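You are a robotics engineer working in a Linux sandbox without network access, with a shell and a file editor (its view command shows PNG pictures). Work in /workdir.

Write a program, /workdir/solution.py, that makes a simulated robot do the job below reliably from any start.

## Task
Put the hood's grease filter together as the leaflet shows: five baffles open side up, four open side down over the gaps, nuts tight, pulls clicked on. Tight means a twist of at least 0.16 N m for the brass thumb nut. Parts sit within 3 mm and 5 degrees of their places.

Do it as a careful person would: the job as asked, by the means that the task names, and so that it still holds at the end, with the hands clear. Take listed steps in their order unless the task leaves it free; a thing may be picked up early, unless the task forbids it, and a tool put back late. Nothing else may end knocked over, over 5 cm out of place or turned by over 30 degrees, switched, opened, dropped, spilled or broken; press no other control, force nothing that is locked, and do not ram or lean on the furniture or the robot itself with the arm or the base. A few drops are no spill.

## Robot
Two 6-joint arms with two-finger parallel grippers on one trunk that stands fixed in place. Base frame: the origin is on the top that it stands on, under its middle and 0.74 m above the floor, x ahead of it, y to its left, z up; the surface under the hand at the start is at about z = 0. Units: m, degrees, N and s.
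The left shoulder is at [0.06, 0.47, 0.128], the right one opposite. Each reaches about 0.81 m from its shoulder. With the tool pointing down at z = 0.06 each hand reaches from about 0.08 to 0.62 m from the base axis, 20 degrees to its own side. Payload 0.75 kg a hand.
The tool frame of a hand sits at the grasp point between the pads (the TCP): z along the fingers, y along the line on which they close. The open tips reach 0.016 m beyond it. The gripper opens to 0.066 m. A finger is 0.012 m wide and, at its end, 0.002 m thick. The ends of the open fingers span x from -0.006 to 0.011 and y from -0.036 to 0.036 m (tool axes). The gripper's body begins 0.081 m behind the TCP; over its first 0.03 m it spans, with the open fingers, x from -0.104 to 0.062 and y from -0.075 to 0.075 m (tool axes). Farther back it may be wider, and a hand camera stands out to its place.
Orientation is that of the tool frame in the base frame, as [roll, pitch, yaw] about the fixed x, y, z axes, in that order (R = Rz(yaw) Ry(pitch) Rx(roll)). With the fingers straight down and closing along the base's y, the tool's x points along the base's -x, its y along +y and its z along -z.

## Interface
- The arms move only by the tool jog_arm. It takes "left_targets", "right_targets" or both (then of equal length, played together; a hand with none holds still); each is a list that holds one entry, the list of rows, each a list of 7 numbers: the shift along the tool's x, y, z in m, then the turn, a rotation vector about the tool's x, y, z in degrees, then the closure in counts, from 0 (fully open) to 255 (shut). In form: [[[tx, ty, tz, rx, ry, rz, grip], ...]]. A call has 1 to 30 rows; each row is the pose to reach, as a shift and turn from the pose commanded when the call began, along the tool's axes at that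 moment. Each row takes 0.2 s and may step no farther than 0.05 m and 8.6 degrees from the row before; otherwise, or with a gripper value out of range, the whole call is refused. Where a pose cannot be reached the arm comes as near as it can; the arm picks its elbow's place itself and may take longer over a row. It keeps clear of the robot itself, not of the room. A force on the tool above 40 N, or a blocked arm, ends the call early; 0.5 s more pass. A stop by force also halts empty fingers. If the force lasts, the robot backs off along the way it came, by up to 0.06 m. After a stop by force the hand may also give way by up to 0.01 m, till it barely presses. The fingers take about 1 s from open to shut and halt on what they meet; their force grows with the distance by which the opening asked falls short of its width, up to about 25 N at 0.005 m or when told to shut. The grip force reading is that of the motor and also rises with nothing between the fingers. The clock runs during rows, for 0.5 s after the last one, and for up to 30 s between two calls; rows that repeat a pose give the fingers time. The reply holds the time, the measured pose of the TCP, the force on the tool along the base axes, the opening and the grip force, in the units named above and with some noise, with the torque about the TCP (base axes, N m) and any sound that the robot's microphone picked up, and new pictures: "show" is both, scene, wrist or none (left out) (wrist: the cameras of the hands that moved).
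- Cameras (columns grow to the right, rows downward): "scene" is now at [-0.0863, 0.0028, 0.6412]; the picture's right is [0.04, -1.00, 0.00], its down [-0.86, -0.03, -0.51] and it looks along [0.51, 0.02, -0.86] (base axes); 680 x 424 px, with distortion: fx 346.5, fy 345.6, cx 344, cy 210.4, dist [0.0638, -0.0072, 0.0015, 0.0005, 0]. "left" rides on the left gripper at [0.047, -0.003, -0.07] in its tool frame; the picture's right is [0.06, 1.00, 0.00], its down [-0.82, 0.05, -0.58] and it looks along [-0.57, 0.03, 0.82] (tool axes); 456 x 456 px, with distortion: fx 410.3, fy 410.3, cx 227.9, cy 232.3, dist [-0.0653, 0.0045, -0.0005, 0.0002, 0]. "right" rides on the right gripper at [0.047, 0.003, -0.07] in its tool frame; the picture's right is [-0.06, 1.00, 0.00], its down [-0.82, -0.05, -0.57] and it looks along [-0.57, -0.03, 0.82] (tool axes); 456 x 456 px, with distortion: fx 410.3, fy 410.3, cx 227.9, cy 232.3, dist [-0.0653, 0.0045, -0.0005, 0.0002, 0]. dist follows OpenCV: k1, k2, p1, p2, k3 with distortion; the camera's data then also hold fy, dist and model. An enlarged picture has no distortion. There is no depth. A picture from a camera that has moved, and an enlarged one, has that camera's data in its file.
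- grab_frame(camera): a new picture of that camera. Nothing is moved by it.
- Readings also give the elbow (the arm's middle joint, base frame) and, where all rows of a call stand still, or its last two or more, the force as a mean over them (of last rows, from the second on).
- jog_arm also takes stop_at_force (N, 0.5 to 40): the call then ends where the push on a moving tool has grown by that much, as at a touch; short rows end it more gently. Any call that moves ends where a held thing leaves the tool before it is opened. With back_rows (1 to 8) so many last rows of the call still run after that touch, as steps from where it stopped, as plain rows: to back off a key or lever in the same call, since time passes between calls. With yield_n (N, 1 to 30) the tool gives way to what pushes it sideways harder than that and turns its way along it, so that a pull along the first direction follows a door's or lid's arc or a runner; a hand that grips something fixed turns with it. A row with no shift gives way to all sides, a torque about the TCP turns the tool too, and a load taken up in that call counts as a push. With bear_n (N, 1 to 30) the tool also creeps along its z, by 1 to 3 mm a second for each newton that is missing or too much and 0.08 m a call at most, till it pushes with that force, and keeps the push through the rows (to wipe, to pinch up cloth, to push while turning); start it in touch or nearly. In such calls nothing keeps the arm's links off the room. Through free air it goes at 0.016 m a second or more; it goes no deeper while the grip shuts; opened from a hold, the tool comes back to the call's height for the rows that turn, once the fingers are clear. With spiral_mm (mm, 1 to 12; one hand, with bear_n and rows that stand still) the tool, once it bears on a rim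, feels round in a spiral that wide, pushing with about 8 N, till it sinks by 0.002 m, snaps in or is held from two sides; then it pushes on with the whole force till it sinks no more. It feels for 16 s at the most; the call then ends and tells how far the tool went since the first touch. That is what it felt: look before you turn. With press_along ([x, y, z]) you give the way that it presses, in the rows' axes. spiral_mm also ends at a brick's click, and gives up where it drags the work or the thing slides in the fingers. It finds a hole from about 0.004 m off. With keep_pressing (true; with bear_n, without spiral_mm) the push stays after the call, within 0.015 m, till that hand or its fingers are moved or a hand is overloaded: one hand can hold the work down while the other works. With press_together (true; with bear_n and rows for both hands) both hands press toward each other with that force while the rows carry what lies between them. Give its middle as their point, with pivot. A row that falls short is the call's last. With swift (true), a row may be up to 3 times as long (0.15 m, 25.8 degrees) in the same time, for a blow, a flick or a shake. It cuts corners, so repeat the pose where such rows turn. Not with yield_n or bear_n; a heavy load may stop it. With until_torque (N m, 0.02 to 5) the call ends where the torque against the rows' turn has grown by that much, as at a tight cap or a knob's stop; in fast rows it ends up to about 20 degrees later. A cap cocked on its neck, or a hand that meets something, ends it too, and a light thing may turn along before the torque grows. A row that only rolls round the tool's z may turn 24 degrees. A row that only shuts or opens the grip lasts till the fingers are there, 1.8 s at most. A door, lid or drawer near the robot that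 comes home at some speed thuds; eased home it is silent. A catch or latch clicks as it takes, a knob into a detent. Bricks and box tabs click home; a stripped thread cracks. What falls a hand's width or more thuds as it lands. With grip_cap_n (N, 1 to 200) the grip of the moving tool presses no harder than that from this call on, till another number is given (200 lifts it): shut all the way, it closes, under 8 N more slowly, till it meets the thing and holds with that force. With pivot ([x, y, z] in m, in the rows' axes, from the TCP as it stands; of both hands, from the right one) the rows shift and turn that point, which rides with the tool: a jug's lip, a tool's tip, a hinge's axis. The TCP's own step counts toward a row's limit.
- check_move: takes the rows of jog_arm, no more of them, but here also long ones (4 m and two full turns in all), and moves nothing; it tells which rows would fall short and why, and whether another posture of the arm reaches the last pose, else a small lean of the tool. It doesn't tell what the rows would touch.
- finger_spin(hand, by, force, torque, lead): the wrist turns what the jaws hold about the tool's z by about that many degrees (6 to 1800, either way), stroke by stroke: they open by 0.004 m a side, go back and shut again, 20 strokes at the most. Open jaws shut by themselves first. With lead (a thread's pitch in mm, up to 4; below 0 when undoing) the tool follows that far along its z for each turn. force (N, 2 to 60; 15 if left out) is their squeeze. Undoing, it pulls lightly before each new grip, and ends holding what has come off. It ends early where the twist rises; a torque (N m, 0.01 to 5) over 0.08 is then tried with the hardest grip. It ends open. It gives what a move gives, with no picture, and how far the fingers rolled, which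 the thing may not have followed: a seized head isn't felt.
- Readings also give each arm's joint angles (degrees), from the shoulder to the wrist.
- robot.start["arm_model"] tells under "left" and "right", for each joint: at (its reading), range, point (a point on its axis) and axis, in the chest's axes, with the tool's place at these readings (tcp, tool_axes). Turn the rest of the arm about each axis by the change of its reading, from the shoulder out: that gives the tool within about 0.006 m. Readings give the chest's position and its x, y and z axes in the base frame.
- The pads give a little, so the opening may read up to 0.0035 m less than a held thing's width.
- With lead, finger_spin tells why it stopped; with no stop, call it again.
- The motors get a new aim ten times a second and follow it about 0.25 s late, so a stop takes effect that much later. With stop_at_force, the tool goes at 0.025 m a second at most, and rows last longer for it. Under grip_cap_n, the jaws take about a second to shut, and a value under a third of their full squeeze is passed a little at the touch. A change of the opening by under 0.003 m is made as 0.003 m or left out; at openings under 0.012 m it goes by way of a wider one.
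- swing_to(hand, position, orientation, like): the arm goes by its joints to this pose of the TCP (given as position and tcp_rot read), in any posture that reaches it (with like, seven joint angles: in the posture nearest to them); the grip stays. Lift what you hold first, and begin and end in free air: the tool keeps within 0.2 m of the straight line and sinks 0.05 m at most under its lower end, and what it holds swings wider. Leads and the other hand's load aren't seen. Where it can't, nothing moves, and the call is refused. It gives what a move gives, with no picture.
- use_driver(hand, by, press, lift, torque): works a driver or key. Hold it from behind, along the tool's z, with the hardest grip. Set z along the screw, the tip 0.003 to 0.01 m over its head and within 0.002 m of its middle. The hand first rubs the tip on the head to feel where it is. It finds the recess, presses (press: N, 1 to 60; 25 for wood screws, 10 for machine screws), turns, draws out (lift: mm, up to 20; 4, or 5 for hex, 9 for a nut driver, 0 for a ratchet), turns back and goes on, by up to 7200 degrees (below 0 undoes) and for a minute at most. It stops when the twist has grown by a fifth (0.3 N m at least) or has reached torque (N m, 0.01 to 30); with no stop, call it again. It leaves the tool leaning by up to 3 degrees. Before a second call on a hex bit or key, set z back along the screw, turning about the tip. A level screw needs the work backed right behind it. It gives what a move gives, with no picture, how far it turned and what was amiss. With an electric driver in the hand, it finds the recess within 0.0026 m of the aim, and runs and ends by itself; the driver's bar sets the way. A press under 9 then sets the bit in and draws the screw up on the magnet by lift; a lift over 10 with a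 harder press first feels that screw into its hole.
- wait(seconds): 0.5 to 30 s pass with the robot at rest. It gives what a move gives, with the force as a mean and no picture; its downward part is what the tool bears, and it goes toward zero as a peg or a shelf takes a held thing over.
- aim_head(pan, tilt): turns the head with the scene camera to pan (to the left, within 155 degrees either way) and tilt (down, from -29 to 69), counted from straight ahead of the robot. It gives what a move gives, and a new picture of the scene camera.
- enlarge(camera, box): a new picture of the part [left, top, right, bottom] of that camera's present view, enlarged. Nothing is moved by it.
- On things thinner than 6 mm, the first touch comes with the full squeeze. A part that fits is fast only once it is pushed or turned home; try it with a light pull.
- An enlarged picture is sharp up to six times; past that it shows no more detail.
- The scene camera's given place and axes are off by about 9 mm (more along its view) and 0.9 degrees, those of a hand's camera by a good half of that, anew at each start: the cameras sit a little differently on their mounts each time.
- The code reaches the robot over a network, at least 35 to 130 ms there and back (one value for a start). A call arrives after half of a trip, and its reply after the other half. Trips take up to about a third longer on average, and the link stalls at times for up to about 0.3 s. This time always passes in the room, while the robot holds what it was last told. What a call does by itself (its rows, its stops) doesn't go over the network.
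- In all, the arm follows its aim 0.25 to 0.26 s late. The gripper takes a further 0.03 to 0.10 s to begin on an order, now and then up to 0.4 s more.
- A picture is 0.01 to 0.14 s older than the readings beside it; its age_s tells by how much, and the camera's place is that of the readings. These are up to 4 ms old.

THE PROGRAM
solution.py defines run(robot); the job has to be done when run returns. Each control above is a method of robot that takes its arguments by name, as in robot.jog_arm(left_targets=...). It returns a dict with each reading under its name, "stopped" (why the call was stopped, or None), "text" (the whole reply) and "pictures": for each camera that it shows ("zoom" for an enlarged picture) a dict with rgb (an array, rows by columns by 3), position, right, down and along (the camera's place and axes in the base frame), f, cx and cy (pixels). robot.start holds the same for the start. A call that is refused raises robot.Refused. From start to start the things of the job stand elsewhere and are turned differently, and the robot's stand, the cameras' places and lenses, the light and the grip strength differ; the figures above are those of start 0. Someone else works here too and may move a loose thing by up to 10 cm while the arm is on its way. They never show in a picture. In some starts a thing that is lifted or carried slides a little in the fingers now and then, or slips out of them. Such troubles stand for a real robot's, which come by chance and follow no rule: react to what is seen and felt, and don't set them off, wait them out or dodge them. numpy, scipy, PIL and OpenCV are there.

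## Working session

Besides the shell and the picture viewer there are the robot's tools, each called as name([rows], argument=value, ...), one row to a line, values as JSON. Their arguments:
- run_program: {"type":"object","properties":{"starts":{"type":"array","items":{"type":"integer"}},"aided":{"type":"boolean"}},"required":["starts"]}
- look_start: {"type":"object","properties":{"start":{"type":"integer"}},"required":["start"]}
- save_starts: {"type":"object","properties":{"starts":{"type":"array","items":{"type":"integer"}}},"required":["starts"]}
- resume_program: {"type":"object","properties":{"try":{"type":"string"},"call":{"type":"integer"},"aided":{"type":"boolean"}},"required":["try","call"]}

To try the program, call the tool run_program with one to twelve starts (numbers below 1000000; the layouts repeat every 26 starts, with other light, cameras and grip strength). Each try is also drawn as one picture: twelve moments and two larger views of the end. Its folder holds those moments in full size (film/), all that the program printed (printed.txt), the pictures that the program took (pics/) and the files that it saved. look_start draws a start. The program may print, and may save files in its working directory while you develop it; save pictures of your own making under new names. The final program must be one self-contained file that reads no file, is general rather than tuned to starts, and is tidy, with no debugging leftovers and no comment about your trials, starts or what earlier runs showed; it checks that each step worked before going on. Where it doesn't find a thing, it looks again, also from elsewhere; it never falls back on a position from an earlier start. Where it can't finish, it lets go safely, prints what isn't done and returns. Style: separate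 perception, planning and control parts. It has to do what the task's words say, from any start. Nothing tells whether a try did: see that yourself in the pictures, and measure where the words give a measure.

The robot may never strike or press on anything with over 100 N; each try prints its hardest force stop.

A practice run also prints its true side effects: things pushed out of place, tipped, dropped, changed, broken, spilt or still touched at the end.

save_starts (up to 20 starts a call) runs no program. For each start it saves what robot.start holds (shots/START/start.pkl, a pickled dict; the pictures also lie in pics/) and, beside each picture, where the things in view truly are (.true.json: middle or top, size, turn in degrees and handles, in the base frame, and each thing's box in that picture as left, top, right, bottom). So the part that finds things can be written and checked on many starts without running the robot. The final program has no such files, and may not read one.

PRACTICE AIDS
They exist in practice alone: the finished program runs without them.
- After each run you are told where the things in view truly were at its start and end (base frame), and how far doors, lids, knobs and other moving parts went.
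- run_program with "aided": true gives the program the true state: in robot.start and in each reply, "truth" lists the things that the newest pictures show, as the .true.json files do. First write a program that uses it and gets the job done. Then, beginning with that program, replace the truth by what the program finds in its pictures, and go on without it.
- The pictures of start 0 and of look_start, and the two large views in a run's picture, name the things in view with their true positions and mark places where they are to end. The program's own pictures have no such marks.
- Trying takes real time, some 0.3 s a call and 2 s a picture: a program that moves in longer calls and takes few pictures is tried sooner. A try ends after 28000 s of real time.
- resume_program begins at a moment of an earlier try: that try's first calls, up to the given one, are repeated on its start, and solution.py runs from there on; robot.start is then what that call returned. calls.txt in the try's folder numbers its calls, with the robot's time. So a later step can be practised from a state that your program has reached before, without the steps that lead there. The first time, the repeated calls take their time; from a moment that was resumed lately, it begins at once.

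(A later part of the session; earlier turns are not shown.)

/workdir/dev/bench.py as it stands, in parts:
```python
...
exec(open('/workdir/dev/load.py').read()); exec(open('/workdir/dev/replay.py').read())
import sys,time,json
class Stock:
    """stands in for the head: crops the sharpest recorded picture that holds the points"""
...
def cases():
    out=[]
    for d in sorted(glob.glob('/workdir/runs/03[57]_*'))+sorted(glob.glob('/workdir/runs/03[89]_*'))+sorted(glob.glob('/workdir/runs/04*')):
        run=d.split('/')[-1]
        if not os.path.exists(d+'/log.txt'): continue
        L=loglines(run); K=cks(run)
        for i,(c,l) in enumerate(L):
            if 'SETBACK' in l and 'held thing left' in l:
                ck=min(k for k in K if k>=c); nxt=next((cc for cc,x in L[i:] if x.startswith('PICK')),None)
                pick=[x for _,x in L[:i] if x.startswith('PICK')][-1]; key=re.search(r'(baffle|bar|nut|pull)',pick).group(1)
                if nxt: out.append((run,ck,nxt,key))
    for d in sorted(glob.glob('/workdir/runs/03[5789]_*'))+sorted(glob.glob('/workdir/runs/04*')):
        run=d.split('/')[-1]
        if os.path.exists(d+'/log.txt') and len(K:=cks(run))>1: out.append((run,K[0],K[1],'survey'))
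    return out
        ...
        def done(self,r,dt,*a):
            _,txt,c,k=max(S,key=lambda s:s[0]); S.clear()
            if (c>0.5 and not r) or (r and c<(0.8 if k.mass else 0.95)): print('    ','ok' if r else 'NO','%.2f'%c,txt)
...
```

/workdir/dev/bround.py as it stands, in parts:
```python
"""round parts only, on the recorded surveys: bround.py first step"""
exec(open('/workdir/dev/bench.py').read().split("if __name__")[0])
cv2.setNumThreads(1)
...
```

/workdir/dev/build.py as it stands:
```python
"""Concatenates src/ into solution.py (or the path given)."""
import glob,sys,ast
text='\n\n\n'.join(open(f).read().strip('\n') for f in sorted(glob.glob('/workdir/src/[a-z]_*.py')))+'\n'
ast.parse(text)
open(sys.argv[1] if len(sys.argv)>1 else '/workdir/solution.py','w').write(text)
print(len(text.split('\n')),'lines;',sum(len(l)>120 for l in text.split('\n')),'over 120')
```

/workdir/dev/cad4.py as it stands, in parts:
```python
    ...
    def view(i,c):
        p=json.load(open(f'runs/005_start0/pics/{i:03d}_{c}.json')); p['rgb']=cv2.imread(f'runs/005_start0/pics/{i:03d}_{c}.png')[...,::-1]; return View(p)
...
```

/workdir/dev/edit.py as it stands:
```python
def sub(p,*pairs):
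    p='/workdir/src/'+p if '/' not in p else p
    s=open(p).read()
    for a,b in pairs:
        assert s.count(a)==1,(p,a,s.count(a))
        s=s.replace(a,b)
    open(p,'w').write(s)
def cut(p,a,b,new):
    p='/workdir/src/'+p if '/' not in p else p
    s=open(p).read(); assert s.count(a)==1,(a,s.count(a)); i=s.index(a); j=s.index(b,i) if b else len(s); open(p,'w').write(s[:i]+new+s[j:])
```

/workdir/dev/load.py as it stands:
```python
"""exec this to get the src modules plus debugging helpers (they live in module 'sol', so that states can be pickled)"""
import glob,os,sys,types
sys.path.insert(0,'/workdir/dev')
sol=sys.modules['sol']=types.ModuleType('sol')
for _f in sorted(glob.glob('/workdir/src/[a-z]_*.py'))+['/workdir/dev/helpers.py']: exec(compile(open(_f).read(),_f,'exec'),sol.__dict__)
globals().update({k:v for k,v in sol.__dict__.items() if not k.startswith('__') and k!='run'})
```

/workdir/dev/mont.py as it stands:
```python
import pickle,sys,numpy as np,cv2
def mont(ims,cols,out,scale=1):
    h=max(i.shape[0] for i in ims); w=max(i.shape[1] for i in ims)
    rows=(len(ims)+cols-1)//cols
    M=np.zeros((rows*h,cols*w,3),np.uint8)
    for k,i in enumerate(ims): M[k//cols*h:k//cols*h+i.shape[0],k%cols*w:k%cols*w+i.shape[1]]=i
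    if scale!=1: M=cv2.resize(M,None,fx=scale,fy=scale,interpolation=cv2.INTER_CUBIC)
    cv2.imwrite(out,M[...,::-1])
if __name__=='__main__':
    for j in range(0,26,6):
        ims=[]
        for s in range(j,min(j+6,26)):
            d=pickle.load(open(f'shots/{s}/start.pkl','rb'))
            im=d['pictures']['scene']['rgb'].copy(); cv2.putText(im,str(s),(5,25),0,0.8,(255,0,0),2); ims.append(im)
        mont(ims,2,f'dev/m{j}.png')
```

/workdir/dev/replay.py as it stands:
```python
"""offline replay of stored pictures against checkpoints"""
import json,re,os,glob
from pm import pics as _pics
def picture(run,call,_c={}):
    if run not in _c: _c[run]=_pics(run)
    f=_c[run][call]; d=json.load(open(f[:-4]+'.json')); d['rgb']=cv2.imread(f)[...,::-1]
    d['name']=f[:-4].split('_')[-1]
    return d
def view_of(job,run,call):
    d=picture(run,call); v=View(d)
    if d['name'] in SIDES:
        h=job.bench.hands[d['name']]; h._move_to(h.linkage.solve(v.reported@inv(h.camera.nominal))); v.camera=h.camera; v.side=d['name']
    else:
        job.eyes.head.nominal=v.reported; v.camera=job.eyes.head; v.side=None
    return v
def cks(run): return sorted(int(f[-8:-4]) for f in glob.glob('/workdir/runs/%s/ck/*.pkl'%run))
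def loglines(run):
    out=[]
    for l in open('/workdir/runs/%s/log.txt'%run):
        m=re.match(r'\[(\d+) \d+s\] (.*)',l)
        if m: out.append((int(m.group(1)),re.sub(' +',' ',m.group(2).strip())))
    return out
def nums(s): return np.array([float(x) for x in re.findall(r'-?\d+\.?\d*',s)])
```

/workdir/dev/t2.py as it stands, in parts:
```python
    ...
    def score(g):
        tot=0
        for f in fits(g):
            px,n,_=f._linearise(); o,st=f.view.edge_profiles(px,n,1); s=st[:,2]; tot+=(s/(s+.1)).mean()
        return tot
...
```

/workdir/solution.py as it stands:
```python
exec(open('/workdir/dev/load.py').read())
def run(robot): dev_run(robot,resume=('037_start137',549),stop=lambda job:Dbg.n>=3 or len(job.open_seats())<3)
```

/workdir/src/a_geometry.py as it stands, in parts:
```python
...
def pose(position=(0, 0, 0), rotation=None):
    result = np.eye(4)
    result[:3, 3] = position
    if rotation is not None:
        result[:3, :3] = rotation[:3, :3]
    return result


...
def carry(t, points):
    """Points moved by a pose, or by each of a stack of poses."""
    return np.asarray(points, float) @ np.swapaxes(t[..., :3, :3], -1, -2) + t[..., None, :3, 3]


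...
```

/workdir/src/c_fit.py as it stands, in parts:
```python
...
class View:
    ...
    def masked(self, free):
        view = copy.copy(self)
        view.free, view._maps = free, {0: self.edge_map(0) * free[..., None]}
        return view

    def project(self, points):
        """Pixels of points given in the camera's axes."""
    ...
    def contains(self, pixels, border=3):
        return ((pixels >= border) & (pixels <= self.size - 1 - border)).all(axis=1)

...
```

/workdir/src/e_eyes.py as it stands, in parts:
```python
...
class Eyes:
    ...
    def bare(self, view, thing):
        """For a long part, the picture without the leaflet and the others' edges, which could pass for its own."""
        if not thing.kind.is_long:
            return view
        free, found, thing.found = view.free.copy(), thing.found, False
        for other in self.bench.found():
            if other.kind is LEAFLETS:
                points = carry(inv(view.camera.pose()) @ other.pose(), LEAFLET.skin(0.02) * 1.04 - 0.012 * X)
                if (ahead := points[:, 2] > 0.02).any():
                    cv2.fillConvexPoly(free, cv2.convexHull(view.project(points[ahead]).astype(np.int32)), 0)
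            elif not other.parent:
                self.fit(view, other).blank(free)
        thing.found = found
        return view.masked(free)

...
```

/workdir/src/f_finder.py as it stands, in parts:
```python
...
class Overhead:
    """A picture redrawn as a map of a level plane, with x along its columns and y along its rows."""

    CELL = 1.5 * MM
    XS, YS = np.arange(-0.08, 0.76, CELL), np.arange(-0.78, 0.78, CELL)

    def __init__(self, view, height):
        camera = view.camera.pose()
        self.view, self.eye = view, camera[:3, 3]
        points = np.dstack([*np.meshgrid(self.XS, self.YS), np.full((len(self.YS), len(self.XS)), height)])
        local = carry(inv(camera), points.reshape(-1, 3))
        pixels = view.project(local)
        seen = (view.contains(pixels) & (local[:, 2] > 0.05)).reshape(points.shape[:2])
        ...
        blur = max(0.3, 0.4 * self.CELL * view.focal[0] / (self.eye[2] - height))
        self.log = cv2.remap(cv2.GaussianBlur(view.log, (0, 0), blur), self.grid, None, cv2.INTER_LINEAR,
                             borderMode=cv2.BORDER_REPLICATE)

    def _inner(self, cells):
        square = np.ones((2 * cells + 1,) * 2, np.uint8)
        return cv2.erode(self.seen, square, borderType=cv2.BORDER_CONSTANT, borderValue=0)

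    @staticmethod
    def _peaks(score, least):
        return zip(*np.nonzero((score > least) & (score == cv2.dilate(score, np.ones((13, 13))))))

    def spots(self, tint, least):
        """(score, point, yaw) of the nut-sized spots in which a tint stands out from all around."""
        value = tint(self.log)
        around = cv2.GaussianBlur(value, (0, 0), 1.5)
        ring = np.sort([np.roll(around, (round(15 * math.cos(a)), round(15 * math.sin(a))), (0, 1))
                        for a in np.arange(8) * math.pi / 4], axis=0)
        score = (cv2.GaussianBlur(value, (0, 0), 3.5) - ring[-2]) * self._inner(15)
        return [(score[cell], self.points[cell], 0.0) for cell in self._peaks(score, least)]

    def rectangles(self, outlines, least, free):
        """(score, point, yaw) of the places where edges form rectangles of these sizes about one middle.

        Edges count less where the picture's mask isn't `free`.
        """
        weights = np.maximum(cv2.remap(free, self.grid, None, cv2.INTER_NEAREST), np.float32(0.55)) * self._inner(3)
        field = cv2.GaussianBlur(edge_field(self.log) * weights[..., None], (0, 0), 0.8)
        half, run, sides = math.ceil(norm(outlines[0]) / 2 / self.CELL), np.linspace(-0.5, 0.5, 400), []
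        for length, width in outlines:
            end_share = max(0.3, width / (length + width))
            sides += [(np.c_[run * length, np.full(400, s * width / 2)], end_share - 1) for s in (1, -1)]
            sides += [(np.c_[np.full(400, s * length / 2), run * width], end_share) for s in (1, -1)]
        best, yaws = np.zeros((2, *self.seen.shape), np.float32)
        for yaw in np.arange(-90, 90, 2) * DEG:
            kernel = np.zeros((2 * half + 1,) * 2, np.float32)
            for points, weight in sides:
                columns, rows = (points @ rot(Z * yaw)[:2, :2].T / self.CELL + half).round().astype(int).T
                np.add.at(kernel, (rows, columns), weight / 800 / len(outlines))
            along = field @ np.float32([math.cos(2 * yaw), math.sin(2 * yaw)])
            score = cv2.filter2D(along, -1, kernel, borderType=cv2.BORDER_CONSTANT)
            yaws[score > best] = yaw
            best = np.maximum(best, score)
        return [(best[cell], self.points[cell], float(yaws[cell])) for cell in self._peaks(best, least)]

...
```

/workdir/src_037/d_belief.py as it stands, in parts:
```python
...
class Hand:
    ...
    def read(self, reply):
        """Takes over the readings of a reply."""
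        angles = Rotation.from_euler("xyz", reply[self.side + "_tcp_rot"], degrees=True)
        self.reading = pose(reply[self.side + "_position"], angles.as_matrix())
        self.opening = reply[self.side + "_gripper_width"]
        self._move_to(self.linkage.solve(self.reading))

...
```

```bash
cd /workdir/dev; python3 - <<'EOF'
s=open('bench.py').read()
s=s.replace("_,txt,c,k=max(S,key=lambda s:s[0]); S.clear()","_,txt,c,k=max(S,key=lambda s:s[0]); S.clear(); c=r; r=r>=a[-1]")
s=s.replace("import sys,time,json","import sys,time,json\ncv2.setNumThreads(1)")
s=s.replace("glob.glob('/workdir/runs/03[89]_*')","glob.glob('/workdir/runs/039_*')").replace("03[5789]_*","03[579]_*")
open('bench.py','w').write(s)
EOF
cat bround.py; export OMP_NUM_THREADS=1 OPENBLAS_NUM_THREADS=1; (timeout 500 python3 bench.py nut pull -s > /tmp/o1.txt 2>&1 &); timeout 500 python3 bench.py 50 56 63 65 -s 2>&1 | cut -c1-220; cat /tmp/o1.txt | cut -c1-200
```

```text
"""round parts only, on the recorded surveys: bround.py first step"""
exec(open('/workdir/dev/bench.py').read().split("if __name__")[0])
cv2.setNumThreads(1)
C=cases(); out=[]
c0=Finder._clash
def clash(self,kind,place,eye,point):
    r=c0(self,kind,place,eye,point); s=max(S,key=lambda f:f.merit).support; S.clear()
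    if s>0.58: out.append('%s%s %.2f d%.0f t%.0f'%('X'*int(r),kind.name[-4:].strip(),s,norm(np.cross(self._mark(kind,place)-eye,unit(point-eye)))*1000,math.acos(np.clip(place[2,2],-1,1))/DEG)+('(%.0f %.0f)'%(*place[:2,3]*1000,))*(s<0.8))
    return r
Finder._clash=clash; S=[]; wrap_method(Finder,'_best',after=lambda self,r,*a:S.append(r[0]))
for n,(run,ck,nxt,key) in list(enumerate(C))[int(sys.argv[1])::int(sys.argv[2])]:
    if key!='survey': continue
    job=restore(run,nxt); old=[t.pose() for t in job.bench.things if t.kind.is_round and t.found]
    for s in SIDES: job.bench.hands[s].joints=job.skills._parking(s)
    job.eyes.from_head=Stock(job,run,range(ck,nxt+1)); job.finder.refuted=[]
    for t in job.bench.things:
        if t.kind.is_round: t.found=False
    out.clear(); t0=time.time(); job.finder.search([NUTS,PULLS],Finder.TILES,0.7)
    new=[t.pose() for t in job.bench.things if t.kind.is_round and t.found]
    print(n,run[9:],'%.0fs'%(time.time()-t0),len(old),len(new),'DIFF'*any(min(norm(p[:3,3]-q[:3,3])*1000+20*norm(p[:3,2]-q[:3,2]) for q in new)>6 for p in old),' | '.join(out),flush=True)
     NO 0.76 baffle 0.81/0.70 e84 m30 l10 (459 384 20.2 yaw 89.4 tilt 47.4)
     NO 0.78 baffle 0.71/0.85 e128 m42 l28 (330 -185 16.1 yaw -0.3 tilt 0.0)
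     NO 0.52 baffle 0.69/0.35 e94 m22 l5 (464 345 14.2 yaw 90.8 tilt 47.4)
     NO 0.64 baffle 0.82/0.46 e43 m16 l6 (484 75 43.4 yaw 92.0 tilt 140.7)
     NO 0.54 baffle 0.55/0.52 e55 m5 l-0 (483 1 44.5 yaw 82.7 tilt 39.8)
     NO 0.70 mb nut 0.70/0.72 e98 m31 l17 (89 -67 6.2 yaw -0.0 tilt 0.3)
50 035_start116 survey views 36 63s [] ['thumb nut'] ['pull(264 -470 13.9 yaw 0.0 tilt 179.5)']
     ok 0.90 mat 0.70/0.92 e98 m30 l30 (324 -306 0.7 yaw 0.2 tilt 0.1)
     NO 0.70 baffle 0.75/0.64 e79 m15 l7 (413 357 19.0 yaw 90.6 tilt 129.9)
     NO 0.70 baffle 0.74/0.66 e86 m24 l10 (415 301 17.6 yaw 90.5 tilt 130.1)
56 035_start127 survey views 31 48s [] [] []
     NO 0.62 baffle 0.75/0.48 e83 m24 l16 (463 -210 15.6 yaw 88.4 tilt 47.2)
     NO 0.79 baffle 0.80/0.79 e65 m16 l5 (467 353 14.1 yaw 90.5 tilt 130.7)
     NO 0.61 baffle 0.71/0.51 e68 m16 l4 (486 67 45.1 yaw 90.2 tilt 136.3)
     NO 0.53 baffle 0.42/0.64 e23 m-9 l-11 (519 -8 11.8 yaw 86.5 tilt 172.2)
     ok 0.79 mb nut 0.79/0.80 e97 m38 l18 (89 -70 6.1 yaw 0.0 tilt 0.3)
     ok 0.79 pull 0.63/0.69 e120 m26 l5 (264 -472 14.0 yaw -0.0 tilt 178.9)
63 037_start142 survey views 34 55s [] [] ['pull(264 -472 13.9 yaw 0.0 tilt 178.9)']
     NO 0.70 baffle 0.75/0.76 e79 m28 l17 (461 -203 15.9 yaw 87.9 tilt 31.3)
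     NO 0.80 baffle 0.78/0.82 e127 m50 l29 (323 389 15.7 yaw -0.3 tilt 0.0)
     NO 0.55 baffle 0.82/0.78 e81 m32 l24 (326 283 15.7 yaw -0.3 tilt 0.0)
     NO 0.65 baffle 0.72/0.58 e72 m18 l2 (451 344 21.6 yaw 90.0 tilt 132.0)
65 037_start155 survey views 45 71s [] [] []
     NO 0.63 mb nut 0.63/0.65 e90 m22 l7 (532 -263 12.2 yaw -102.8 tilt 86.1)
1 035_start119 446 nut views 3 1s MISSING
2 035_start119 470 nut views 3 1s (253 -319 15.5 yaw 0.0 tilt 179.4)
     ok 0.78 mb nut 0.78/0.86 e96 m38 l20 (290 -420 6.4 yaw 0.0 tilt 1.0)
4 035_start121 488 nut views 5 1s (290 -420 6.5 yaw 0.0 tilt 1.0)
8 037_start131 911 pull views 11 15s MISSING
9 037_start131 970 pull views 4 2s (297 -55 20.0 yaw -0.3 tilt 10.7) err [ 2. -3. -1.] tilt 11/9 ok
15 037_start134 842 nut views 3 1s (113 -346 6.4 yaw 0.0 tilt 0.2) err [ 1. -1. -1.] tilt 0/0 ok
16 037_start134 1015 pull views 4 3s (350 -196 13.7 yaw -18.0 tilt 159.2) err [ 7. -2. -6.] tilt 159/159 ok
17 037_start134 the frame isn't where it was
     ok 0.80 pull 0.73/0.80 e87 m30 l13 (418 -186 13.0 yaw 55.4 tilt 96.3)
18 037_start134 1519 pull views 3 2s (418 -186 13.0 yaw 55.4 tilt 96.3) err [1. 1. 1.] tilt 96/90 ok
22 037_start137 726 nut views 3 1s (358 -372 15.5 yaw 0.0 tilt 0.5) err [-1. -4. -1.] tilt 1/0 ok
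23 037_start137 743 nut views 5 1s (358 -445 15.5 yaw 0.0 tilt 0.7) err [-2. -4. -1.] tilt 1/0 ok
24 037_start137 762 nut views 3 1s (419 -282 15.5 yaw 0.0 tilt 179.3) err [60. 86. -0.] tilt 179/0 WRONG
25 037_start137 989 nut views 4 1s (359 -444 15.5 yaw 0.0 tilt 0.6) err [-1. -4. -1.] tilt 1/0 ok
26 037_start137 1006 nut views 4 1s (355 -444 15.5 yaw 0.0 tilt 0.7) err [-2. -4. -1.] tilt 1/0 ok
27 037_start137 1291 pull views 3 2s (397 -405 23.0 yaw 0.0 tilt 1.8) err [ 0. -4.  0.] tilt 2/0 ok
28 037_start137 1325 pull views 3 2s (200 -94 14.0 yaw 0.0 tilt 179.4) err [-1. -2.  0.] tilt 179/180 ok
```

```bash
cd /workdir; cat dev/devform.py; cp dev/devform.py solution.py; python3 dev/build.py /tmp/built.py; rm -rf src_039; cp -r src src_039; cd dev; export OMP_NUM_THREADS=1; sed -n 1,200p helpers.py | grep -n "def dev_run" -A22
```

```text
exec(open('/workdir/dev/load.py').read())
def run(robot): dev_run(robot,stop=lambda job:Dbg.n>=12)
2667 lines; 0 over 120
147:def dev_run(robot,resume=None,stop=None,drops=0):
148-    instrument(robot); Dbg.stop=stop
149-    if drops: force_drops(drops,int(os.getcwd().split('start')[-1]))
150-    try:
151-        job=restore(*resume) if resume else Job(robot)
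152-        job.work(); job.finish(); log('END real %.0f'%(time.time()-Dbg.t0),[len(s) for s in job.open_seats()])
153-    except Halt: log('HALT')
154-    except Exception:
155-        log('CRASH',traceback.format_exc()); print('CRASH',sys.exc_info()[1])
156-DOWN=rot(Y*math.pi)
157-def down(x,y,z,yaw=0,lean=0): return pose((x,y,z),rot(Z*yaw*DEG)@rot(-Y*lean*DEG)@DOWN)
```

```bash
cd /workdir/dev; grep -n "Dbg.n\b\|Dbg.stop" helpers.py
```

```text
112:        if Dbg.stop and Dbg.stop(self): raise Halt
115:    wrap_method(Job,'recover',before=lambda self:(log('SETBACK',sys.exc_info()[1]),setattr(Dbg,'n',Dbg.n+1)))
148:    instrument(robot); Dbg.stop=stop
```

run_program(starts=[194,207,184,190,191,192,202,203,204,193,183,196], aided=true)

```text
start 194: the simulator could not run this start; take another

start 207: the program ran to its end; ended at 1618 s after 916 calls; force stops 0; side effects: none; picture: runs/039_start207/film.png
truly, at the start (base frame, m): filter frame middle [0.386, 0.059, 0.025], turned -90.0 degrees; filter baffle middle [0.33, 0.511, 0.016], turned 90.0 degrees; filter baffle middle [0.33, 0.453, 0.016], turned 90.0 degrees; filter baffle middle [0.33, 0.395, 0.016], turned -90.0 degrees; filter baffle middle [0.33, 0.337, 0.016], turned 90.0 degrees; filter baffle middle [0.33, 0.279, 0.016], turned -90.0 degrees; filter baffle middle [0.33, -0.129, 0.016], turned 90.0 degrees; filter baffle middle [0.33, -0.185, 0.016], turned -90.0 degrees; filter baffle middle [0.33, -0.241, 0.016], turned 90.0 degrees; filter baffle middle [0.33, -0.297, 0.016], turned 90.0 degrees; blue clamp bar middle [0.493, 0.395, 0.021], turned -90.0 degrees; blue clamp bar middle [0.493, -0.255, 0.021], turned -90.0 degrees; black pull middle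 [0.396, -0.349, 0.023], turned 90.0 degrees; black pull middle [0.598, -0.261, 0.014], turned -133.0 degrees; brass thumb nut middle [0.353, -0.465, 0.007], turned -34.0 degrees; brass thumb nut middle [0.101, -0.108, 0.007], turned 72.0 degrees
truly, at the end (base frame, m): filter frame middle [0.354, 0.047, 0.025], turned -89.0 degrees; filter baffle middle [0.355, 0.024, 0.017], turned 91.0 degrees; filter baffle middle [0.354, 0.12, 0.017], turned 91.0 degrees; filter baffle middle [0.354, 0.096, 0.011], turned -89.0 degrees; filter baffle middle [0.355, 0.071, 0.017], turned 91.0 degrees; filter baffle middle [0.356, -0.001, 0.011], turned -89.0 degrees; filter baffle middle [0.354, 0.143, 0.011], turned -89.0 degrees; filter baffle middle [0.356, -0.049, 0.011], turned -89.0 degrees; filter baffle middle [0.357, -0.025, 0.017], turned 91.0 degrees; filter baffle middle [0.355, 0.047, 0.011], turned -89.0 degrees; blue clamp bar middle [0.475, 0.049, 0.031], turned -89.0 degrees; blue clamp bar middle [0.235, 0.046, 0.031], turned -89.0 degrees; black pull middle [0.357, -0.088, 0.042], turned 121.0 degrees; black pull middle [0.352, 0.182, 0.042], turned -14.0 degrees; brass thumb nut middle [0.236, -0.055, 0.04], turned 21.0 degrees; brass thumb nut middle [0.473, 0.149, 0.04], turned 172.0 degrees
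The grease filter is put together.

start 184: the program ran to its end; ended at 1624 s after 970 calls; force stops 0; side effects: none; picture: runs/039_start184/film.png
truly, at the start (base frame, m): filter frame middle [0.37, 0.07, 0.025], turned -90.0 degrees; filter baffle middle [0.33, 0.511, 0.016], turned 90.0 degrees; filter baffle middle [0.33, 0.453, 0.016], turned 90.0 degrees; filter baffle middle [0.33, 0.395, 0.016], turned -90.0 degrees; filter baffle middle [0.33, 0.337, 0.016], turned 90.0 degrees; filter baffle middle [0.33, 0.279, 0.016], turned -90.0 degrees; filter baffle middle [0.33, -0.129, 0.016], turned 90.0 degrees; filter baffle middle [0.092, -0.199, 0.007], turned 0.0 degrees; filter baffle middle [0.33, -0.241, 0.016], turned 90.0 degrees; filter baffle middle [0.33, -0.297, 0.016], turned 90.0 degrees; blue clamp bar middle [0.493, 0.395, 0.021], turned -90.0 degrees; blue clamp bar middle [0.493, -0.255, 0.021], turned -90.0 degrees; black pull middle [0.396, -0.349, 0.023], turned 90.0 degrees; black pull middle [0.293, -0.383, 0.023], turned -72.0 degrees; brass thumb nut middle [0.61, -0.249, 0.007], turned 144.0 degrees; brass thumb nut middle [0.225, -0.437, 0.007], turned 141.0 degrees
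truly, at the end (base frame, m): filter frame middle [0.328, 0.054, 0.025], turned -89.0 degrees; filter baffle middle [0.329, 0.077, 0.017], turned 91.0 degrees; filter baffle middle [0.33, -0.042, 0.011], turned -89.0 degrees; filter baffle middle [0.328, 0.053, 0.011], turned -89.0 degrees; filter baffle middle [0.327, 0.126, 0.017], turned 91.0 degrees; filter baffle middle [0.328, 0.101, 0.011], turned -89.0 degrees; filter baffle middle [0.328, 0.03, 0.017], turned 91.0 degrees; filter baffle middle [0.329, 0.006, 0.011], turned -89.0 degrees; filter baffle middle [0.33, -0.018, 0.017], turned 91.0 degrees; filter baffle middle [0.327, 0.15, 0.011], turned -89.0 degrees; blue clamp bar middle [0.448, 0.056, 0.031], turned -89.0 degrees; blue clamp bar middle [0.209, 0.052, 0.031], turned -89.0 degrees; black pull middle [0.33, -0.081, 0.042], turned 137.0 degrees; black pull middle [0.326, 0.189, 0.042], turned 124.0 degrees; brass thumb nut middle [0.45, -0.044, 0.04], turned 153.0 degrees; brass thumb nut middle [0.206, 0.152, 0.04], turned -51.0 degrees
Trying again: the left arm stopped: stopped in row 14 (left hand): the held thing left the tool; the commanded pose is now the measured one.
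The grease filter is put together.

start 190: the program ran to its end; ended at 1532 s after 858 calls; force stops 0; side effects: none; picture: runs/039_start190/film.png
truly, at the start (base frame, m): filter frame middle [0.379, 0.064, 0.025], turned -90.0 degrees; filter baffle middle [0.33, 0.511, 0.016], turned 90.0 degrees; filter baffle middle [0.33, 0.453, 0.016], turned 90.0 degrees; filter baffle middle [0.33, 0.395, 0.016], turned -90.0 degrees; filter baffle middle [0.33, 0.337, 0.016], turned 90.0 degrees; filter baffle middle [0.33, 0.279, 0.016], turned -90.0 degrees; filter baffle middle [0.33, -0.129, 0.016], turned 90.0 degrees; filter baffle middle [0.129, -0.193, 0.007], turned 159.0 degrees; filter baffle middle [0.33, -0.241, 0.016], turned 90.0 degrees; filter baffle middle [0.33, -0.297, 0.016], turned 90.0 degrees; blue clamp bar middle [0.493, 0.395, 0.021], turned -90.0 degrees; blue clamp bar middle [0.493, -0.255, 0.021], turned -90.0 degrees; black pull middle [0.396, -0.349, 0.023], turned 90.0 degrees; black pull middle [0.363, -0.463, 0.014], turned -69.0 degrees; brass thumb nut middle [0.258, -0.477, 0.007], turned -21.0 degrees; brass thumb nut middle [0.506, -0.464, 0.007], turned 153.0 degrees
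truly, at the end (base frame, m): filter frame middle [0.346, 0.043, 0.025], turned -90.0 degrees; filter baffle middle [0.347, 0.115, 0.017], turned 90.0 degrees; filter baffle middle [0.347, 0.018, 0.017], turned 90.0 degrees; filter baffle middle [0.347, 0.043, 0.011], turned -90.0 degrees; filter baffle middle [0.346, 0.066, 0.017], turned 90.0 degrees; filter baffle middle [0.346, -0.005, 0.011], turned -90.0 degrees; filter baffle middle [0.347, 0.091, 0.011], turned -90.0 degrees; filter baffle middle [0.347, -0.053, 0.011], turned 90.0 degrees; filter baffle middle [0.347, -0.029, 0.017], turned 90.0 degrees; filter baffle middle [0.346, 0.138, 0.011], turned -90.0 degrees; blue clamp bar middle [0.467, 0.042, 0.031], turned -90.0 degrees; blue clamp bar middle [0.227, 0.042, 0.031], turned -90.0 degrees; black pull middle [0.346, 0.178, 0.042], turned -75.0 degrees; black pull middle [0.346, -0.092, 0.042], turned -12.0 degrees; brass thumb nut middle [0.226, -0.057, 0.04], turned 32.0 degrees; brass thumb nut middle [0.466, -0.058, 0.04], turned -177.0 degrees
Trying again: the clamp bar isn't where it was.
The grease filter is put together.

start 191: the program did not end by itself; ended at 98 s after 49 calls; force stops 0; side effects: none; picture: runs/039_start191/film.png
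truly, at the start (base frame, m): filter frame middle [0.37, -0.13, 0.025], turned -90.0 degrees; filter baffle middle [0.33, 0.311, 0.016], turned 90.0 degrees; filter baffle middle [0.33, 0.253, 0.016], turned 90.0 degrees; filter baffle middle [0.388, 0.438, 0.007], turned -74.0 degrees; filter baffle middle [0.33, 0.137, 0.016], turned 90.0 degrees; filter baffle middle [0.33, 0.079, 0.016], turned -90.0 degrees; filter baffle middle [0.33, -0.329, 0.016], turned 90.0 degrees; filter baffle middle [0.33, -0.385, 0.016], turned -90.0 degrees; filter baffle middle [0.33, -0.441, 0.016], turned 90.0 degrees; filter baffle middle [0.33, -0.497, 0.016], turned 90.0 degrees; blue clamp bar middle [0.493, 0.195, 0.021], turned -90.0 degrees; blue clamp bar middle [0.493, -0.455, 0.021], turned -90.0 degrees; black pull middle [0.396, -0.549, 0.023], turned 90.0 degrees; brass thumb nut middle [0.068, -0.316, 0.007], turned -50.0 degrees; brass thumb nut middle [0.393, -0.651, 0.007], turned -87.0 degrees; brass thumb nut middle [0.12, -0.599, 0.007], turned -154.0 degrees
truly, at the end (base frame, m): filter frame middle [0.37, -0.13, 0.025], turned -90.0 degrees; filter baffle middle [0.33, 0.311, 0.016], turned 90.0 degrees; filter baffle middle [0.33, 0.253, 0.016], turned 90.0 degrees; filter baffle middle [0.388, 0.438, 0.007], turned -74.0 degrees; filter baffle middle [0.33, 0.137, 0.016], turned 90.0 degrees; filter baffle middle [0.33, 0.079, 0.016], turned -90.0 degrees; filter baffle middle [0.33, -0.329, 0.016], turned 90.0 degrees; filter baffle middle [0.33, -0.385, 0.016], turned -90.0 degrees; filter baffle middle [0.33, -0.441, 0.016], turned 90.0 degrees; filter baffle middle [0.33, -0.497, 0.016], turned 90.0 degrees; blue clamp bar middle [0.493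, 0.195, 0.021], turned -90.0 degrees; blue clamp bar middle [0.493, -0.455, 0.021], turned -90.0 degrees; black pull middle [0.396, -0.549, 0.023], turned 90.0 degrees; black pull middle [0.583, -0.656, 0.014], turned 51.0 degrees; brass thumb nut middle [0.068, -0.316, 0.007], turned -50.0 degrees; brass thumb nut middle [0.393, -0.651, 0.007], turned -87.0 degrees

start 192: the simulator could not run this start; take another

start 202: the program ran to its end; ended at 1812 s after 989 calls; force stops 0; side effects: none; picture: runs/039_start202/film.png
truly, at the start (base frame, m): filter frame middle [0.379, 0.072, 0.025], turned -93.0 degrees; filter baffle middle [0.33, 0.511, 0.016], turned 90.0 degrees; filter baffle middle [0.33, 0.453, 0.016], turned 90.0 degrees; filter baffle middle [0.33, 0.395, 0.016], turned -90.0 degrees; filter baffle middle [0.33, 0.337, 0.016], turned 90.0 degrees; filter baffle middle [0.33, 0.279, 0.016], turned -90.0 degrees; filter baffle middle [0.33, -0.129, 0.016], turned 90.0 degrees; filter baffle middle [0.095, -0.148, 0.007], turned 174.0 degrees; filter baffle middle [0.33, -0.241, 0.016], turned 90.0 degrees; filter baffle middle [0.33, -0.297, 0.016], turned 90.0 degrees; blue clamp bar middle [0.493, 0.395, 0.021], turned -90.0 degrees; blue clamp bar middle [0.493, -0.255, 0.021], turned -90.0 degrees; black pull middle [0.396, -0.349, 0.023], turned 90.0 degrees; black pull middle [0.063, -0.341, 0.014], turned 148.0 degrees; brass thumb nut middle [0.307, -0.44, 0.007], turned -106.0 degrees; brass thumb nut middle [0.432, -0.51, 0.007], turned -155.0 degrees
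truly, at the end (base frame, m): filter frame middle [0.334, 0.059, 0.025], turned -92.0 degrees; filter baffle middle [0.334, 0.084, 0.017], turned 88.0 degrees; filter baffle middle [0.333, 0.035, 0.017], turned 88.0 degrees; filter baffle middle [0.332, 0.011, 0.011], turned -92.0 degrees; filter baffle middle [0.337, 0.132, 0.017], turned 88.0 degrees; filter baffle middle [0.337, 0.155, 0.011], turned -92.0 degrees; filter baffle middle [0.335, 0.107, 0.011], turned -92.0 degrees; filter baffle middle [0.331, -0.036, 0.011], turned -92.0 degrees; filter baffle middle [0.331, -0.012, 0.017], turned 88.0 degrees; filter baffle middle [0.333, 0.059, 0.011], turned -92.0 degrees; blue clamp bar middle [0.454, 0.056, 0.031], turned -92.0 degrees; blue clamp bar middle [0.213, 0.064, 0.031], turned -92.0 degrees; black pull middle [0.329, -0.076, 0.042], turned 134.0 degrees; black pull middle [0.338, 0.194, 0.042], turned 109.0 degrees; brass thumb nut middle [0.457, 0.156, 0.04], turned 133.0 degrees; brass thumb nut middle [0.211, -0.037, 0.04], turned -27.0 degrees
Trying again: the baffle isn't where it was.
Trying again: the baffle isn't where it was.
Trying again: the baffle doesn't show to the other hand.
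Trying again: the left hand missed the baffle.
The grease filter is put together.

start 203: the simulator could not run this start; take another

start 204: the simulator could not run this start; take another

start 193: the program ran to its end; ended at 1701 s after 935 calls; force stops 0; side effects: none; picture: runs/039_start193/film.png
truly, at the start (base frame, m): filter frame middle [0.37, 0.07, 0.025], turned -90.0 degrees; filter baffle middle [0.33, 0.511, 0.016], turned 90.0 degrees; filter baffle middle [0.33, 0.453, 0.016], turned 90.0 degrees; filter baffle middle [0.33, 0.395, 0.016], turned -90.0 degrees; filter baffle middle [0.33, 0.337, 0.016], turned 90.0 degrees; filter baffle middle [0.33, 0.279, 0.016], turned -90.0 degrees; filter baffle middle [0.33, -0.129, 0.016], turned 90.0 degrees; filter baffle middle [0.29, -0.178, 0.016], turned 92.0 degrees; filter baffle middle [0.33, -0.241, 0.016], turned 90.0 degrees; filter baffle middle [0.33, -0.297, 0.016], turned 90.0 degrees; blue clamp bar middle [0.493, 0.395, 0.021], turned -90.0 degrees; blue clamp bar middle [0.493, -0.255, 0.021], turned -90.0 degrees; black pull middle [0.396, -0.349, 0.023], turned 90.0 degrees; black pull middle [0.377, -0.452, 0.014], turned -122.0 degrees; brass thumb nut middle [0.626, -0.342, 0.007], turned 49.0 degrees; brass thumb nut middle [0.166, -0.347, 0.007], turned -5.0 degrees
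truly, at the end (base frame, m): filter frame middle [0.337, 0.047, 0.025], turned -91.0 degrees; filter baffle middle [0.338, 0.12, 0.017], turned 89.0 degrees; filter baffle middle [0.337, 0.024, 0.017], turned 89.0 degrees; filter baffle middle [0.337, 0.048, 0.011], turned -91.0 degrees; filter baffle middle [0.338, 0.071, 0.017], turned 89.0 degrees; filter baffle middle [0.336, -0.001, 0.011], turned -91.0 degrees; filter baffle middle [0.338, 0.095, 0.011], turned 89.0 degrees; filter baffle middle [0.336, -0.048, 0.011], turned 89.0 degrees; filter baffle middle [0.337, -0.025, 0.017], turned 89.0 degrees; filter baffle middle [0.339, 0.142, 0.011], turned 89.0 degrees; blue clamp bar middle [0.458, 0.045, 0.031], turned -91.0 degrees; blue clamp bar middle [0.217, 0.048, 0.031], turned -91.0 degrees; black pull middle [0.335, -0.088, 0.042], turned 121.0 degrees; black pull middle [0.339, 0.182, 0.042], turned 84.0 degrees; brass thumb nut middle [0.455, -0.055, 0.04], turned 29.0 degrees; brass thumb nut middle [0.219, 0.149, 0.04], turned -165.0 degrees
The grease filter is put together.

start 183: the program did not end by itself; ended at 74 s after 47 calls; force stops 0; side effects: none; picture: runs/039_start183/film.png
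truly, at the start (base frame, m): filter frame middle [0.37, -0.13, 0.025], turned -90.0 degrees; filter baffle middle [0.33, 0.311, 0.016], turned 90.0 degrees; filter baffle middle [0.33, 0.253, 0.016], turned 90.0 degrees; filter baffle middle [0.33, 0.195, 0.016], turned -90.0 degrees; filter baffle middle [0.33, 0.137, 0.016], turned 90.0 degrees; filter baffle middle [0.33, 0.079, 0.016], turned -90.0 degrees; filter baffle middle [0.33, -0.329, 0.016], turned 90.0 degrees; filter baffle middle [0.33, -0.385, 0.016], turned -90.0 degrees; filter baffle middle [0.33, -0.441, 0.016], turned 90.0 degrees; filter baffle middle [0.33, -0.497, 0.016], turned 90.0 degrees; blue clamp bar middle [0.493, 0.195, 0.021], turned -90.0 degrees; blue clamp bar middle [0.493, -0.455, 0.021], turned -90.0 degrees; black pull middle [0.396, -0.549, 0.023], turned 90.0 degrees; black pull middle [0.288, -0.654, 0.014], turned 52.0 degrees; brass thumb nut middle [0.209, -0.563, 0.011], turned 142.0 degrees; brass thumb nut middle [0.133, -0.308, 0.007], turned -162.0 degrees
truly, at the end (base frame, m): filter frame middle [0.37, -0.13, 0.025], turned -90.0 degrees; filter baffle middle [0.33, 0.311, 0.016], turned 90.0 degrees; filter baffle middle [0.33, 0.253, 0.016], turned 90.0 degrees; filter baffle middle [0.33, 0.195, 0.016], turned -90.0 degrees; filter baffle middle [0.33, 0.137, 0.016], turned 90.0 degrees; filter baffle middle [0.33, 0.079, 0.016], turned -90.0 degrees; filter baffle middle [0.33, -0.329, 0.016], turned 90.0 degrees; filter baffle middle [0.33, -0.385, 0.016], turned -90.0 degrees; filter baffle middle [0.33, -0.441, 0.016], turned 90.0 degrees; filter baffle middle [0.33, -0.497, 0.016], turned 90.0 degrees; blue clamp bar middle [0.493, 0.195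, 0.021], turned -90.0 degrees; blue clamp bar middle [0.493, -0.455, 0.021], turned -90.0 degrees; black pull middle [0.396, -0.549, 0.023], turned 90.0 degrees; black pull middle [0.288, -0.654, 0.014], turned 52.0 degrees; brass thumb nut middle [0.209, -0.563, 0.011], turned 142.0 degrees; brass thumb nut middle [0.133, -0.308, 0.007], turned -162.0 degrees

start 196: the program ran to its end; ended at 1541 s after 903 calls; force stops 0; side effects: none; picture: runs/039_start196/film.png
truly, at the start (base frame, m): filter frame middle [0.37, 0.07, 0.025], turned -90.0 degrees; filter baffle middle [0.33, 0.511, 0.016], turned 90.0 degrees; filter baffle middle [0.33, 0.453, 0.016], turned 90.0 degrees; filter baffle middle [0.33, 0.395, 0.016], turned -90.0 degrees; filter baffle middle [0.33, 0.337, 0.016], turned 90.0 degrees; filter baffle middle [0.33, 0.279, 0.016], turned -90.0 degrees; filter baffle middle [0.33, -0.129, 0.016], turned 90.0 degrees; filter baffle middle [0.33, -0.185, 0.016], turned -90.0 degrees; filter baffle middle [0.33, -0.241, 0.016], turned 90.0 degrees; filter baffle middle [0.33, -0.297, 0.016], turned 90.0 degrees; blue clamp bar middle [0.493, 0.395, 0.021], turned -90.0 degrees; blue clamp bar middle [0.493, -0.255, 0.021], turned -90.0 degrees; black pull middle [0.396, -0.349, 0.023], turned 90.0 degrees; black pull middle [0.482, -0.479, 0.014], turned 27.0 degrees; brass thumb nut middle [0.378, -0.477, 0.007], turned -102.0 degrees; brass thumb nut middle [0.209, -0.402, 0.011], turned 149.0 degrees
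truly, at the end (base frame, m): filter frame middle [0.334, 0.044, 0.025], turned -92.0 degrees; filter baffle middle [0.334, 0.02, 0.017], turned 88.0 degrees; filter baffle middle [0.336, 0.116, 0.017], turned 88.0 degrees; filter baffle middle [0.335, 0.045, 0.011], turned -92.0 degrees; filter baffle middle [0.335, 0.068, 0.017], turned 88.0 degrees; filter baffle middle [0.334, -0.004, 0.011], turned -92.0 degrees; filter baffle middle [0.332, -0.028, 0.017], turned 89.0 degrees; filter baffle middle [0.333, -0.051, 0.011], turned -92.0 degrees; filter baffle middle [0.338, 0.14, 0.011], turned 88.0 degrees; filter baffle middle [0.337, 0.092, 0.011], turned -92.0 degrees; blue clamp bar middle [0.455, 0.042, 0.031], turned -92.0 degrees; blue clamp bar middle [0.214, 0.048, 0.031], turned -92.0 degrees; black pull middle [0.338, 0.179, 0.042], turned -76.0 degrees; black pull middle [0.33, -0.091, 0.042], turned 86.0 degrees; brass thumb nut middle [0.211, -0.052, 0.04], turned -50.0 degrees; brass thumb nut middle [0.217, 0.148, 0.04], turned 42.0 degrees
Trying again: no baffle is to be seen that can be taken and brought to its seat.
The grease filter is put together.
```

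```bash
cd /workdir/runs; ls -d 039*; for s in 191 183; do echo == $s; cat 039_start$s/printed.txt | tail -5; tail -5 039_start$s/log.txt | cut -c1-200; tail -3 039_start$s/calls.txt | cut -c1-200; ls -la --time-style=full-iso 039_start$s | head -20; done; free -m; df -h /workdir /tmp; du -sh /workdir/runs; dmesg 2>/dev/null | tail -5
```

```text
039_start183
039_start184
039_start190
039_start191
039_start192
039_start193
039_start194
039_start196
039_start202
039_start203
039_start204
039_start207
== 191
[46 71s]   cands baffle 0.70(334 -326 0) 0.69(331 -440 0) 0.68(333 -495 0) 0.68(322 -495 0) 0.67(322 -381 0) 0.66(358 -326 0) 0.65(360 -440 0) 0.65(322 -405 0) 0.63(354 -495 0)
[47 71s]   try baffle (315 79 16.0 yaw 0.0 tilt 0.0)
[47 71s]     ok H baffle 0.77/p0.88 ext 131 u 0.8 [10.5  3.5 -0.1 -0.   0.   0.2] of 0.77/51 0.54/14 0.56/15 (#0)
[48 71s]   try baffle (326 251 16.0 yaw 0.0 tilt 0.0)
[48 71s]     ok H baffle 0.93/p0.91 ext 91 u 0.6 [-1.4 -4.6  0.2 -0.   0.  -0.3] of 0.69/39 0.70/40 0.93/50 (#2)
47 90.8 s enlarge
48 95.0 s enlarge
49 98.4 s enlarge
total 1364
drwxr-xr-x   6 agent agent    4096 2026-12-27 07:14:19.275972840 +0000 .
drwxr-xr-x 113 agent agent    4096 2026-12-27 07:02:39.987947282 +0000 ..
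-rw-r--r--   1 agent agent     901 1970-01-01 00:00:00.000000000 +0000 calls.txt
drwxr-xr-x   2 agent agent    4096 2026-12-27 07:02:50.471999086 +0000 ck
drwxr-xr-x   2 agent agent    4096 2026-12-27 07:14:18.835972824 +0000 film
-rw-r--r--   1 agent agent 1329581 1970-01-01 00:00:00.000000000 +0000 film.png
drwxr-xr-x   2 agent agent    4096 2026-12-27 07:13:01.683970004 +0000 fits
-rw-r--r--   1 agent agent    7029 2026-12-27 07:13:01.671970004 +0000 log.txt
drwxr-xr-x   2 agent agent    4096 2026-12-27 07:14:08.227972436 +0000 pics
-rw-r--r--   1 agent agent       0 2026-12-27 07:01:23.267944478 +0000 printed.txt
-rw-r--r--   1 agent agent      99 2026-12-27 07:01:22.769969604 +0000 solution.py
-rw-r--r--   1 agent agent   21780 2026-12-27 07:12:58.927969903 +0000 truth.jsonl
== 183
[46 64s]     ok H bar 0.98/p0.97 ext 79 u 0.5 [-2.6 -1.7  1.7 -0.3 -0.6  0.1] of 0.98/48 (#0)
[47 64s]   try clamp bar (498 -461 18.0 yaw 90.0 tilt 0.0)
[47 64s]     ok H bar 0.96/p0.88 ext 78 u 0.5 [ 0.4  0.6  0.5 -0.4  0.4 -0.8] of 0.96/45 (#0)
[47 64s]   cands mat 0.58(363 193 0) 0.54(366 364 90) 0.49(313 364 90) 0.46(331 364 90) 0.44(363 271 0) 0.44(363 246 0) 0.42(315 384 0) 0.40(364 303 -2) 0.39(328 195 0)
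[47 64s]   cands mat 0.49(363 193 0) 0.44(313 364 90) 0.43(366 364 90) 0.41(315 384 0) 0.41(331 364 90) 0.40(331 190 90) 0.37(310 492 0) 0.35(294 490 90)
45 64.6 s enlarge
46 73.7 s enlarge
47 74.0 s enlarge
total 1336
drwxr-xr-x   6 agent agent    4096 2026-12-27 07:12:56.807969826 +0000 .
drwxr-xr-x 113 agent agent    4096 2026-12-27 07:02:39.987947282 +0000 ..
-rw-r--r--   1 agent agent     863 1970-01-01 00:00:00.000000000 +0000 calls.txt
drwxr-xr-x   2 agent agent    4096 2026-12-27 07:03:20.863042305 +0000 ck
drwxr-xr-x   2 agent agent    4096 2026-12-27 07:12:56.399969811 +0000 film
-rw-r--r--   1 agent agent 1301023 1970-01-01 00:00:00.000000000 +0000 film.png
drwxr-xr-x   2 agent agent    4096 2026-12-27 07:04:30.827951333 +0000 fits
-rw-r--r--   1 agent agent    4478 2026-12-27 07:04:38.815951625 +0000 log.txt
drwxr-xr-x   2 agent agent    4096 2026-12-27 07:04:30.334007824 +0000 pics
-rw-r--r--   1 agent agent       0 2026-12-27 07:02:00.225875671 +0000 printed.txt
-rw-r--r--   1 agent agent      99 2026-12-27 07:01:59.693881973 +0000 solution.py
-rw-r--r--   1 agent agent   20999 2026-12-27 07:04:30.355951315 +0000 truth.jsonl
               total        used        free      shared  buff/cache   available
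Mem:            3984         402        3344          13         504        3582
Swap:              0           0           0
Filesystem      Size  Used Avail Use% Mounted on
/dev/vda        252G  9.9G   72G  13% /
/dev/vda        252G  9.9G   72G  13% /
8.4G	/workdir/runs
```

```bash
cd /workdir/dev; cat > /tmp/x.py <<'EOF'
from edit import *
F='f_finder.py'
cut(F,'    CELL = 1.5 * MM\n','    def _inner(self, cells):','''    CELL, COARSE = 1.5 * MM, 8
    XS, YS = np.arange(-0.08, 0.76, CELL), np.arange(-0.78, 0.78, CELL)

    def __init__(self, view, height):
        self.view, self.eye, self.height = view, view.camera.pose()[:3, 3], height
        _, seen = self._project(self.XS[::self.COARSE], self.YS[::self.COARSE])
        x, y, columns, rows = self.COARSE * np.array(cv2.boundingRect(cv2.dilate(seen, None)))
        self.xs, self.ys = self.XS[x:x + columns + 1], self.YS[y:y + rows + 1]
        self.grid, self.seen = self._project(self.xs, self.ys)
        blur = max(0.3, 0.4 * self.CELL * view.focal[0] / (self.eye[2] - height))
        self.log = cv2.remap(cv2.GaussianBlur(view.log, (0, 0), blur), self.grid, None, cv2.INTER_LINEAR,
                             borderMode=cv2.BORDER_REPLICATE)

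    def _project(self, xs, ys):
        """The pixels at which a grid of points shows, and which of them lie in the picture."""
        to_camera, grid, seen = inv(self.view.camera.pose()), [], []
        for y in ys:
            local = carry(to_camera, np.c_[xs, np.tile((y, self.height), (len(xs), 1))])
            grid.append(self.view.project(local))
            seen.append(self.view.contains(grid[-1]) & (local[:, 2] > 0.05))
        return np.float32(grid), np.uint8(seen)

''')
sub(F,('''    @staticmethod
    def _peaks(score, least):
        return zip(*np.nonzero((score > least) & (score == cv2.dilate(score, np.ones((13, 13))))))
''','''    def _peaks(self, score, least):
        """The cells at which a score has its peaks, and their points."""
        rows, columns = np.nonzero((score > least) & (score == cv2.dilate(score, np.ones((13, 13)))))
        return zip(zip(rows, columns), np.c_[self.xs[columns], self.ys[rows], np.full(len(rows), self.height)])
'''),('''[(score[cell], self.points[cell], 0.0) for cell in self._peaks(score, least)]''','''[(score[cell], point, 0.0) for cell, point in self._peaks(score, least)]'''),
('''[(best[cell], self.points[cell], float(yaws[cell])) for cell in self._peaks(best, least)]''','''[(best[cell], point, float(yaws[cell])) for cell, point in self._peaks(best, least)]'''))
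sub('e_eyes.py',('''        free, found, thing.found = view.free.copy(), thing.found, False
''','''        view, free, found, thing.found = view.masked(view.free), view.free.copy(), thing.found, False
'''))
EOF
PYTHONPATH=. python3 /tmp/x.py; export OMP_NUM_THREADS=1 OPENBLAS_NUM_THREADS=1; grep -n "\.points\[" helpers.py; python3 /tmp/mem.py
```

```text
imports rss 77 anon 35 peak 77
loaded rss 98 anon 48 peak 129
setup rss 287 anon 234 peak 287
 before clamp bar rss 372 anon 318 peak 372
 after clamp bar rss 450 anon 392 peak 450 8s
 before mat rss 450 anon 392 peak 450
 after mat rss 454 anon 395 peak 454 10s
 before baffle rss 454 anon 395 peak 454
 after baffle rss 425 anon 367 peak 465 30s
 before baffle rss 425 anon 367 peak 465
 after baffle rss 425 anon 367 peak 465 0s
 before thumb nut rss 425 anon 367 peak 465
 after thumb nut rss 441 anon 382 peak 465 3s
 before pull rss 441 anon 382 peak 465
 after pull rss 441 anon 382 peak 465 3s
survey rss 441 anon 382 peak 465
```

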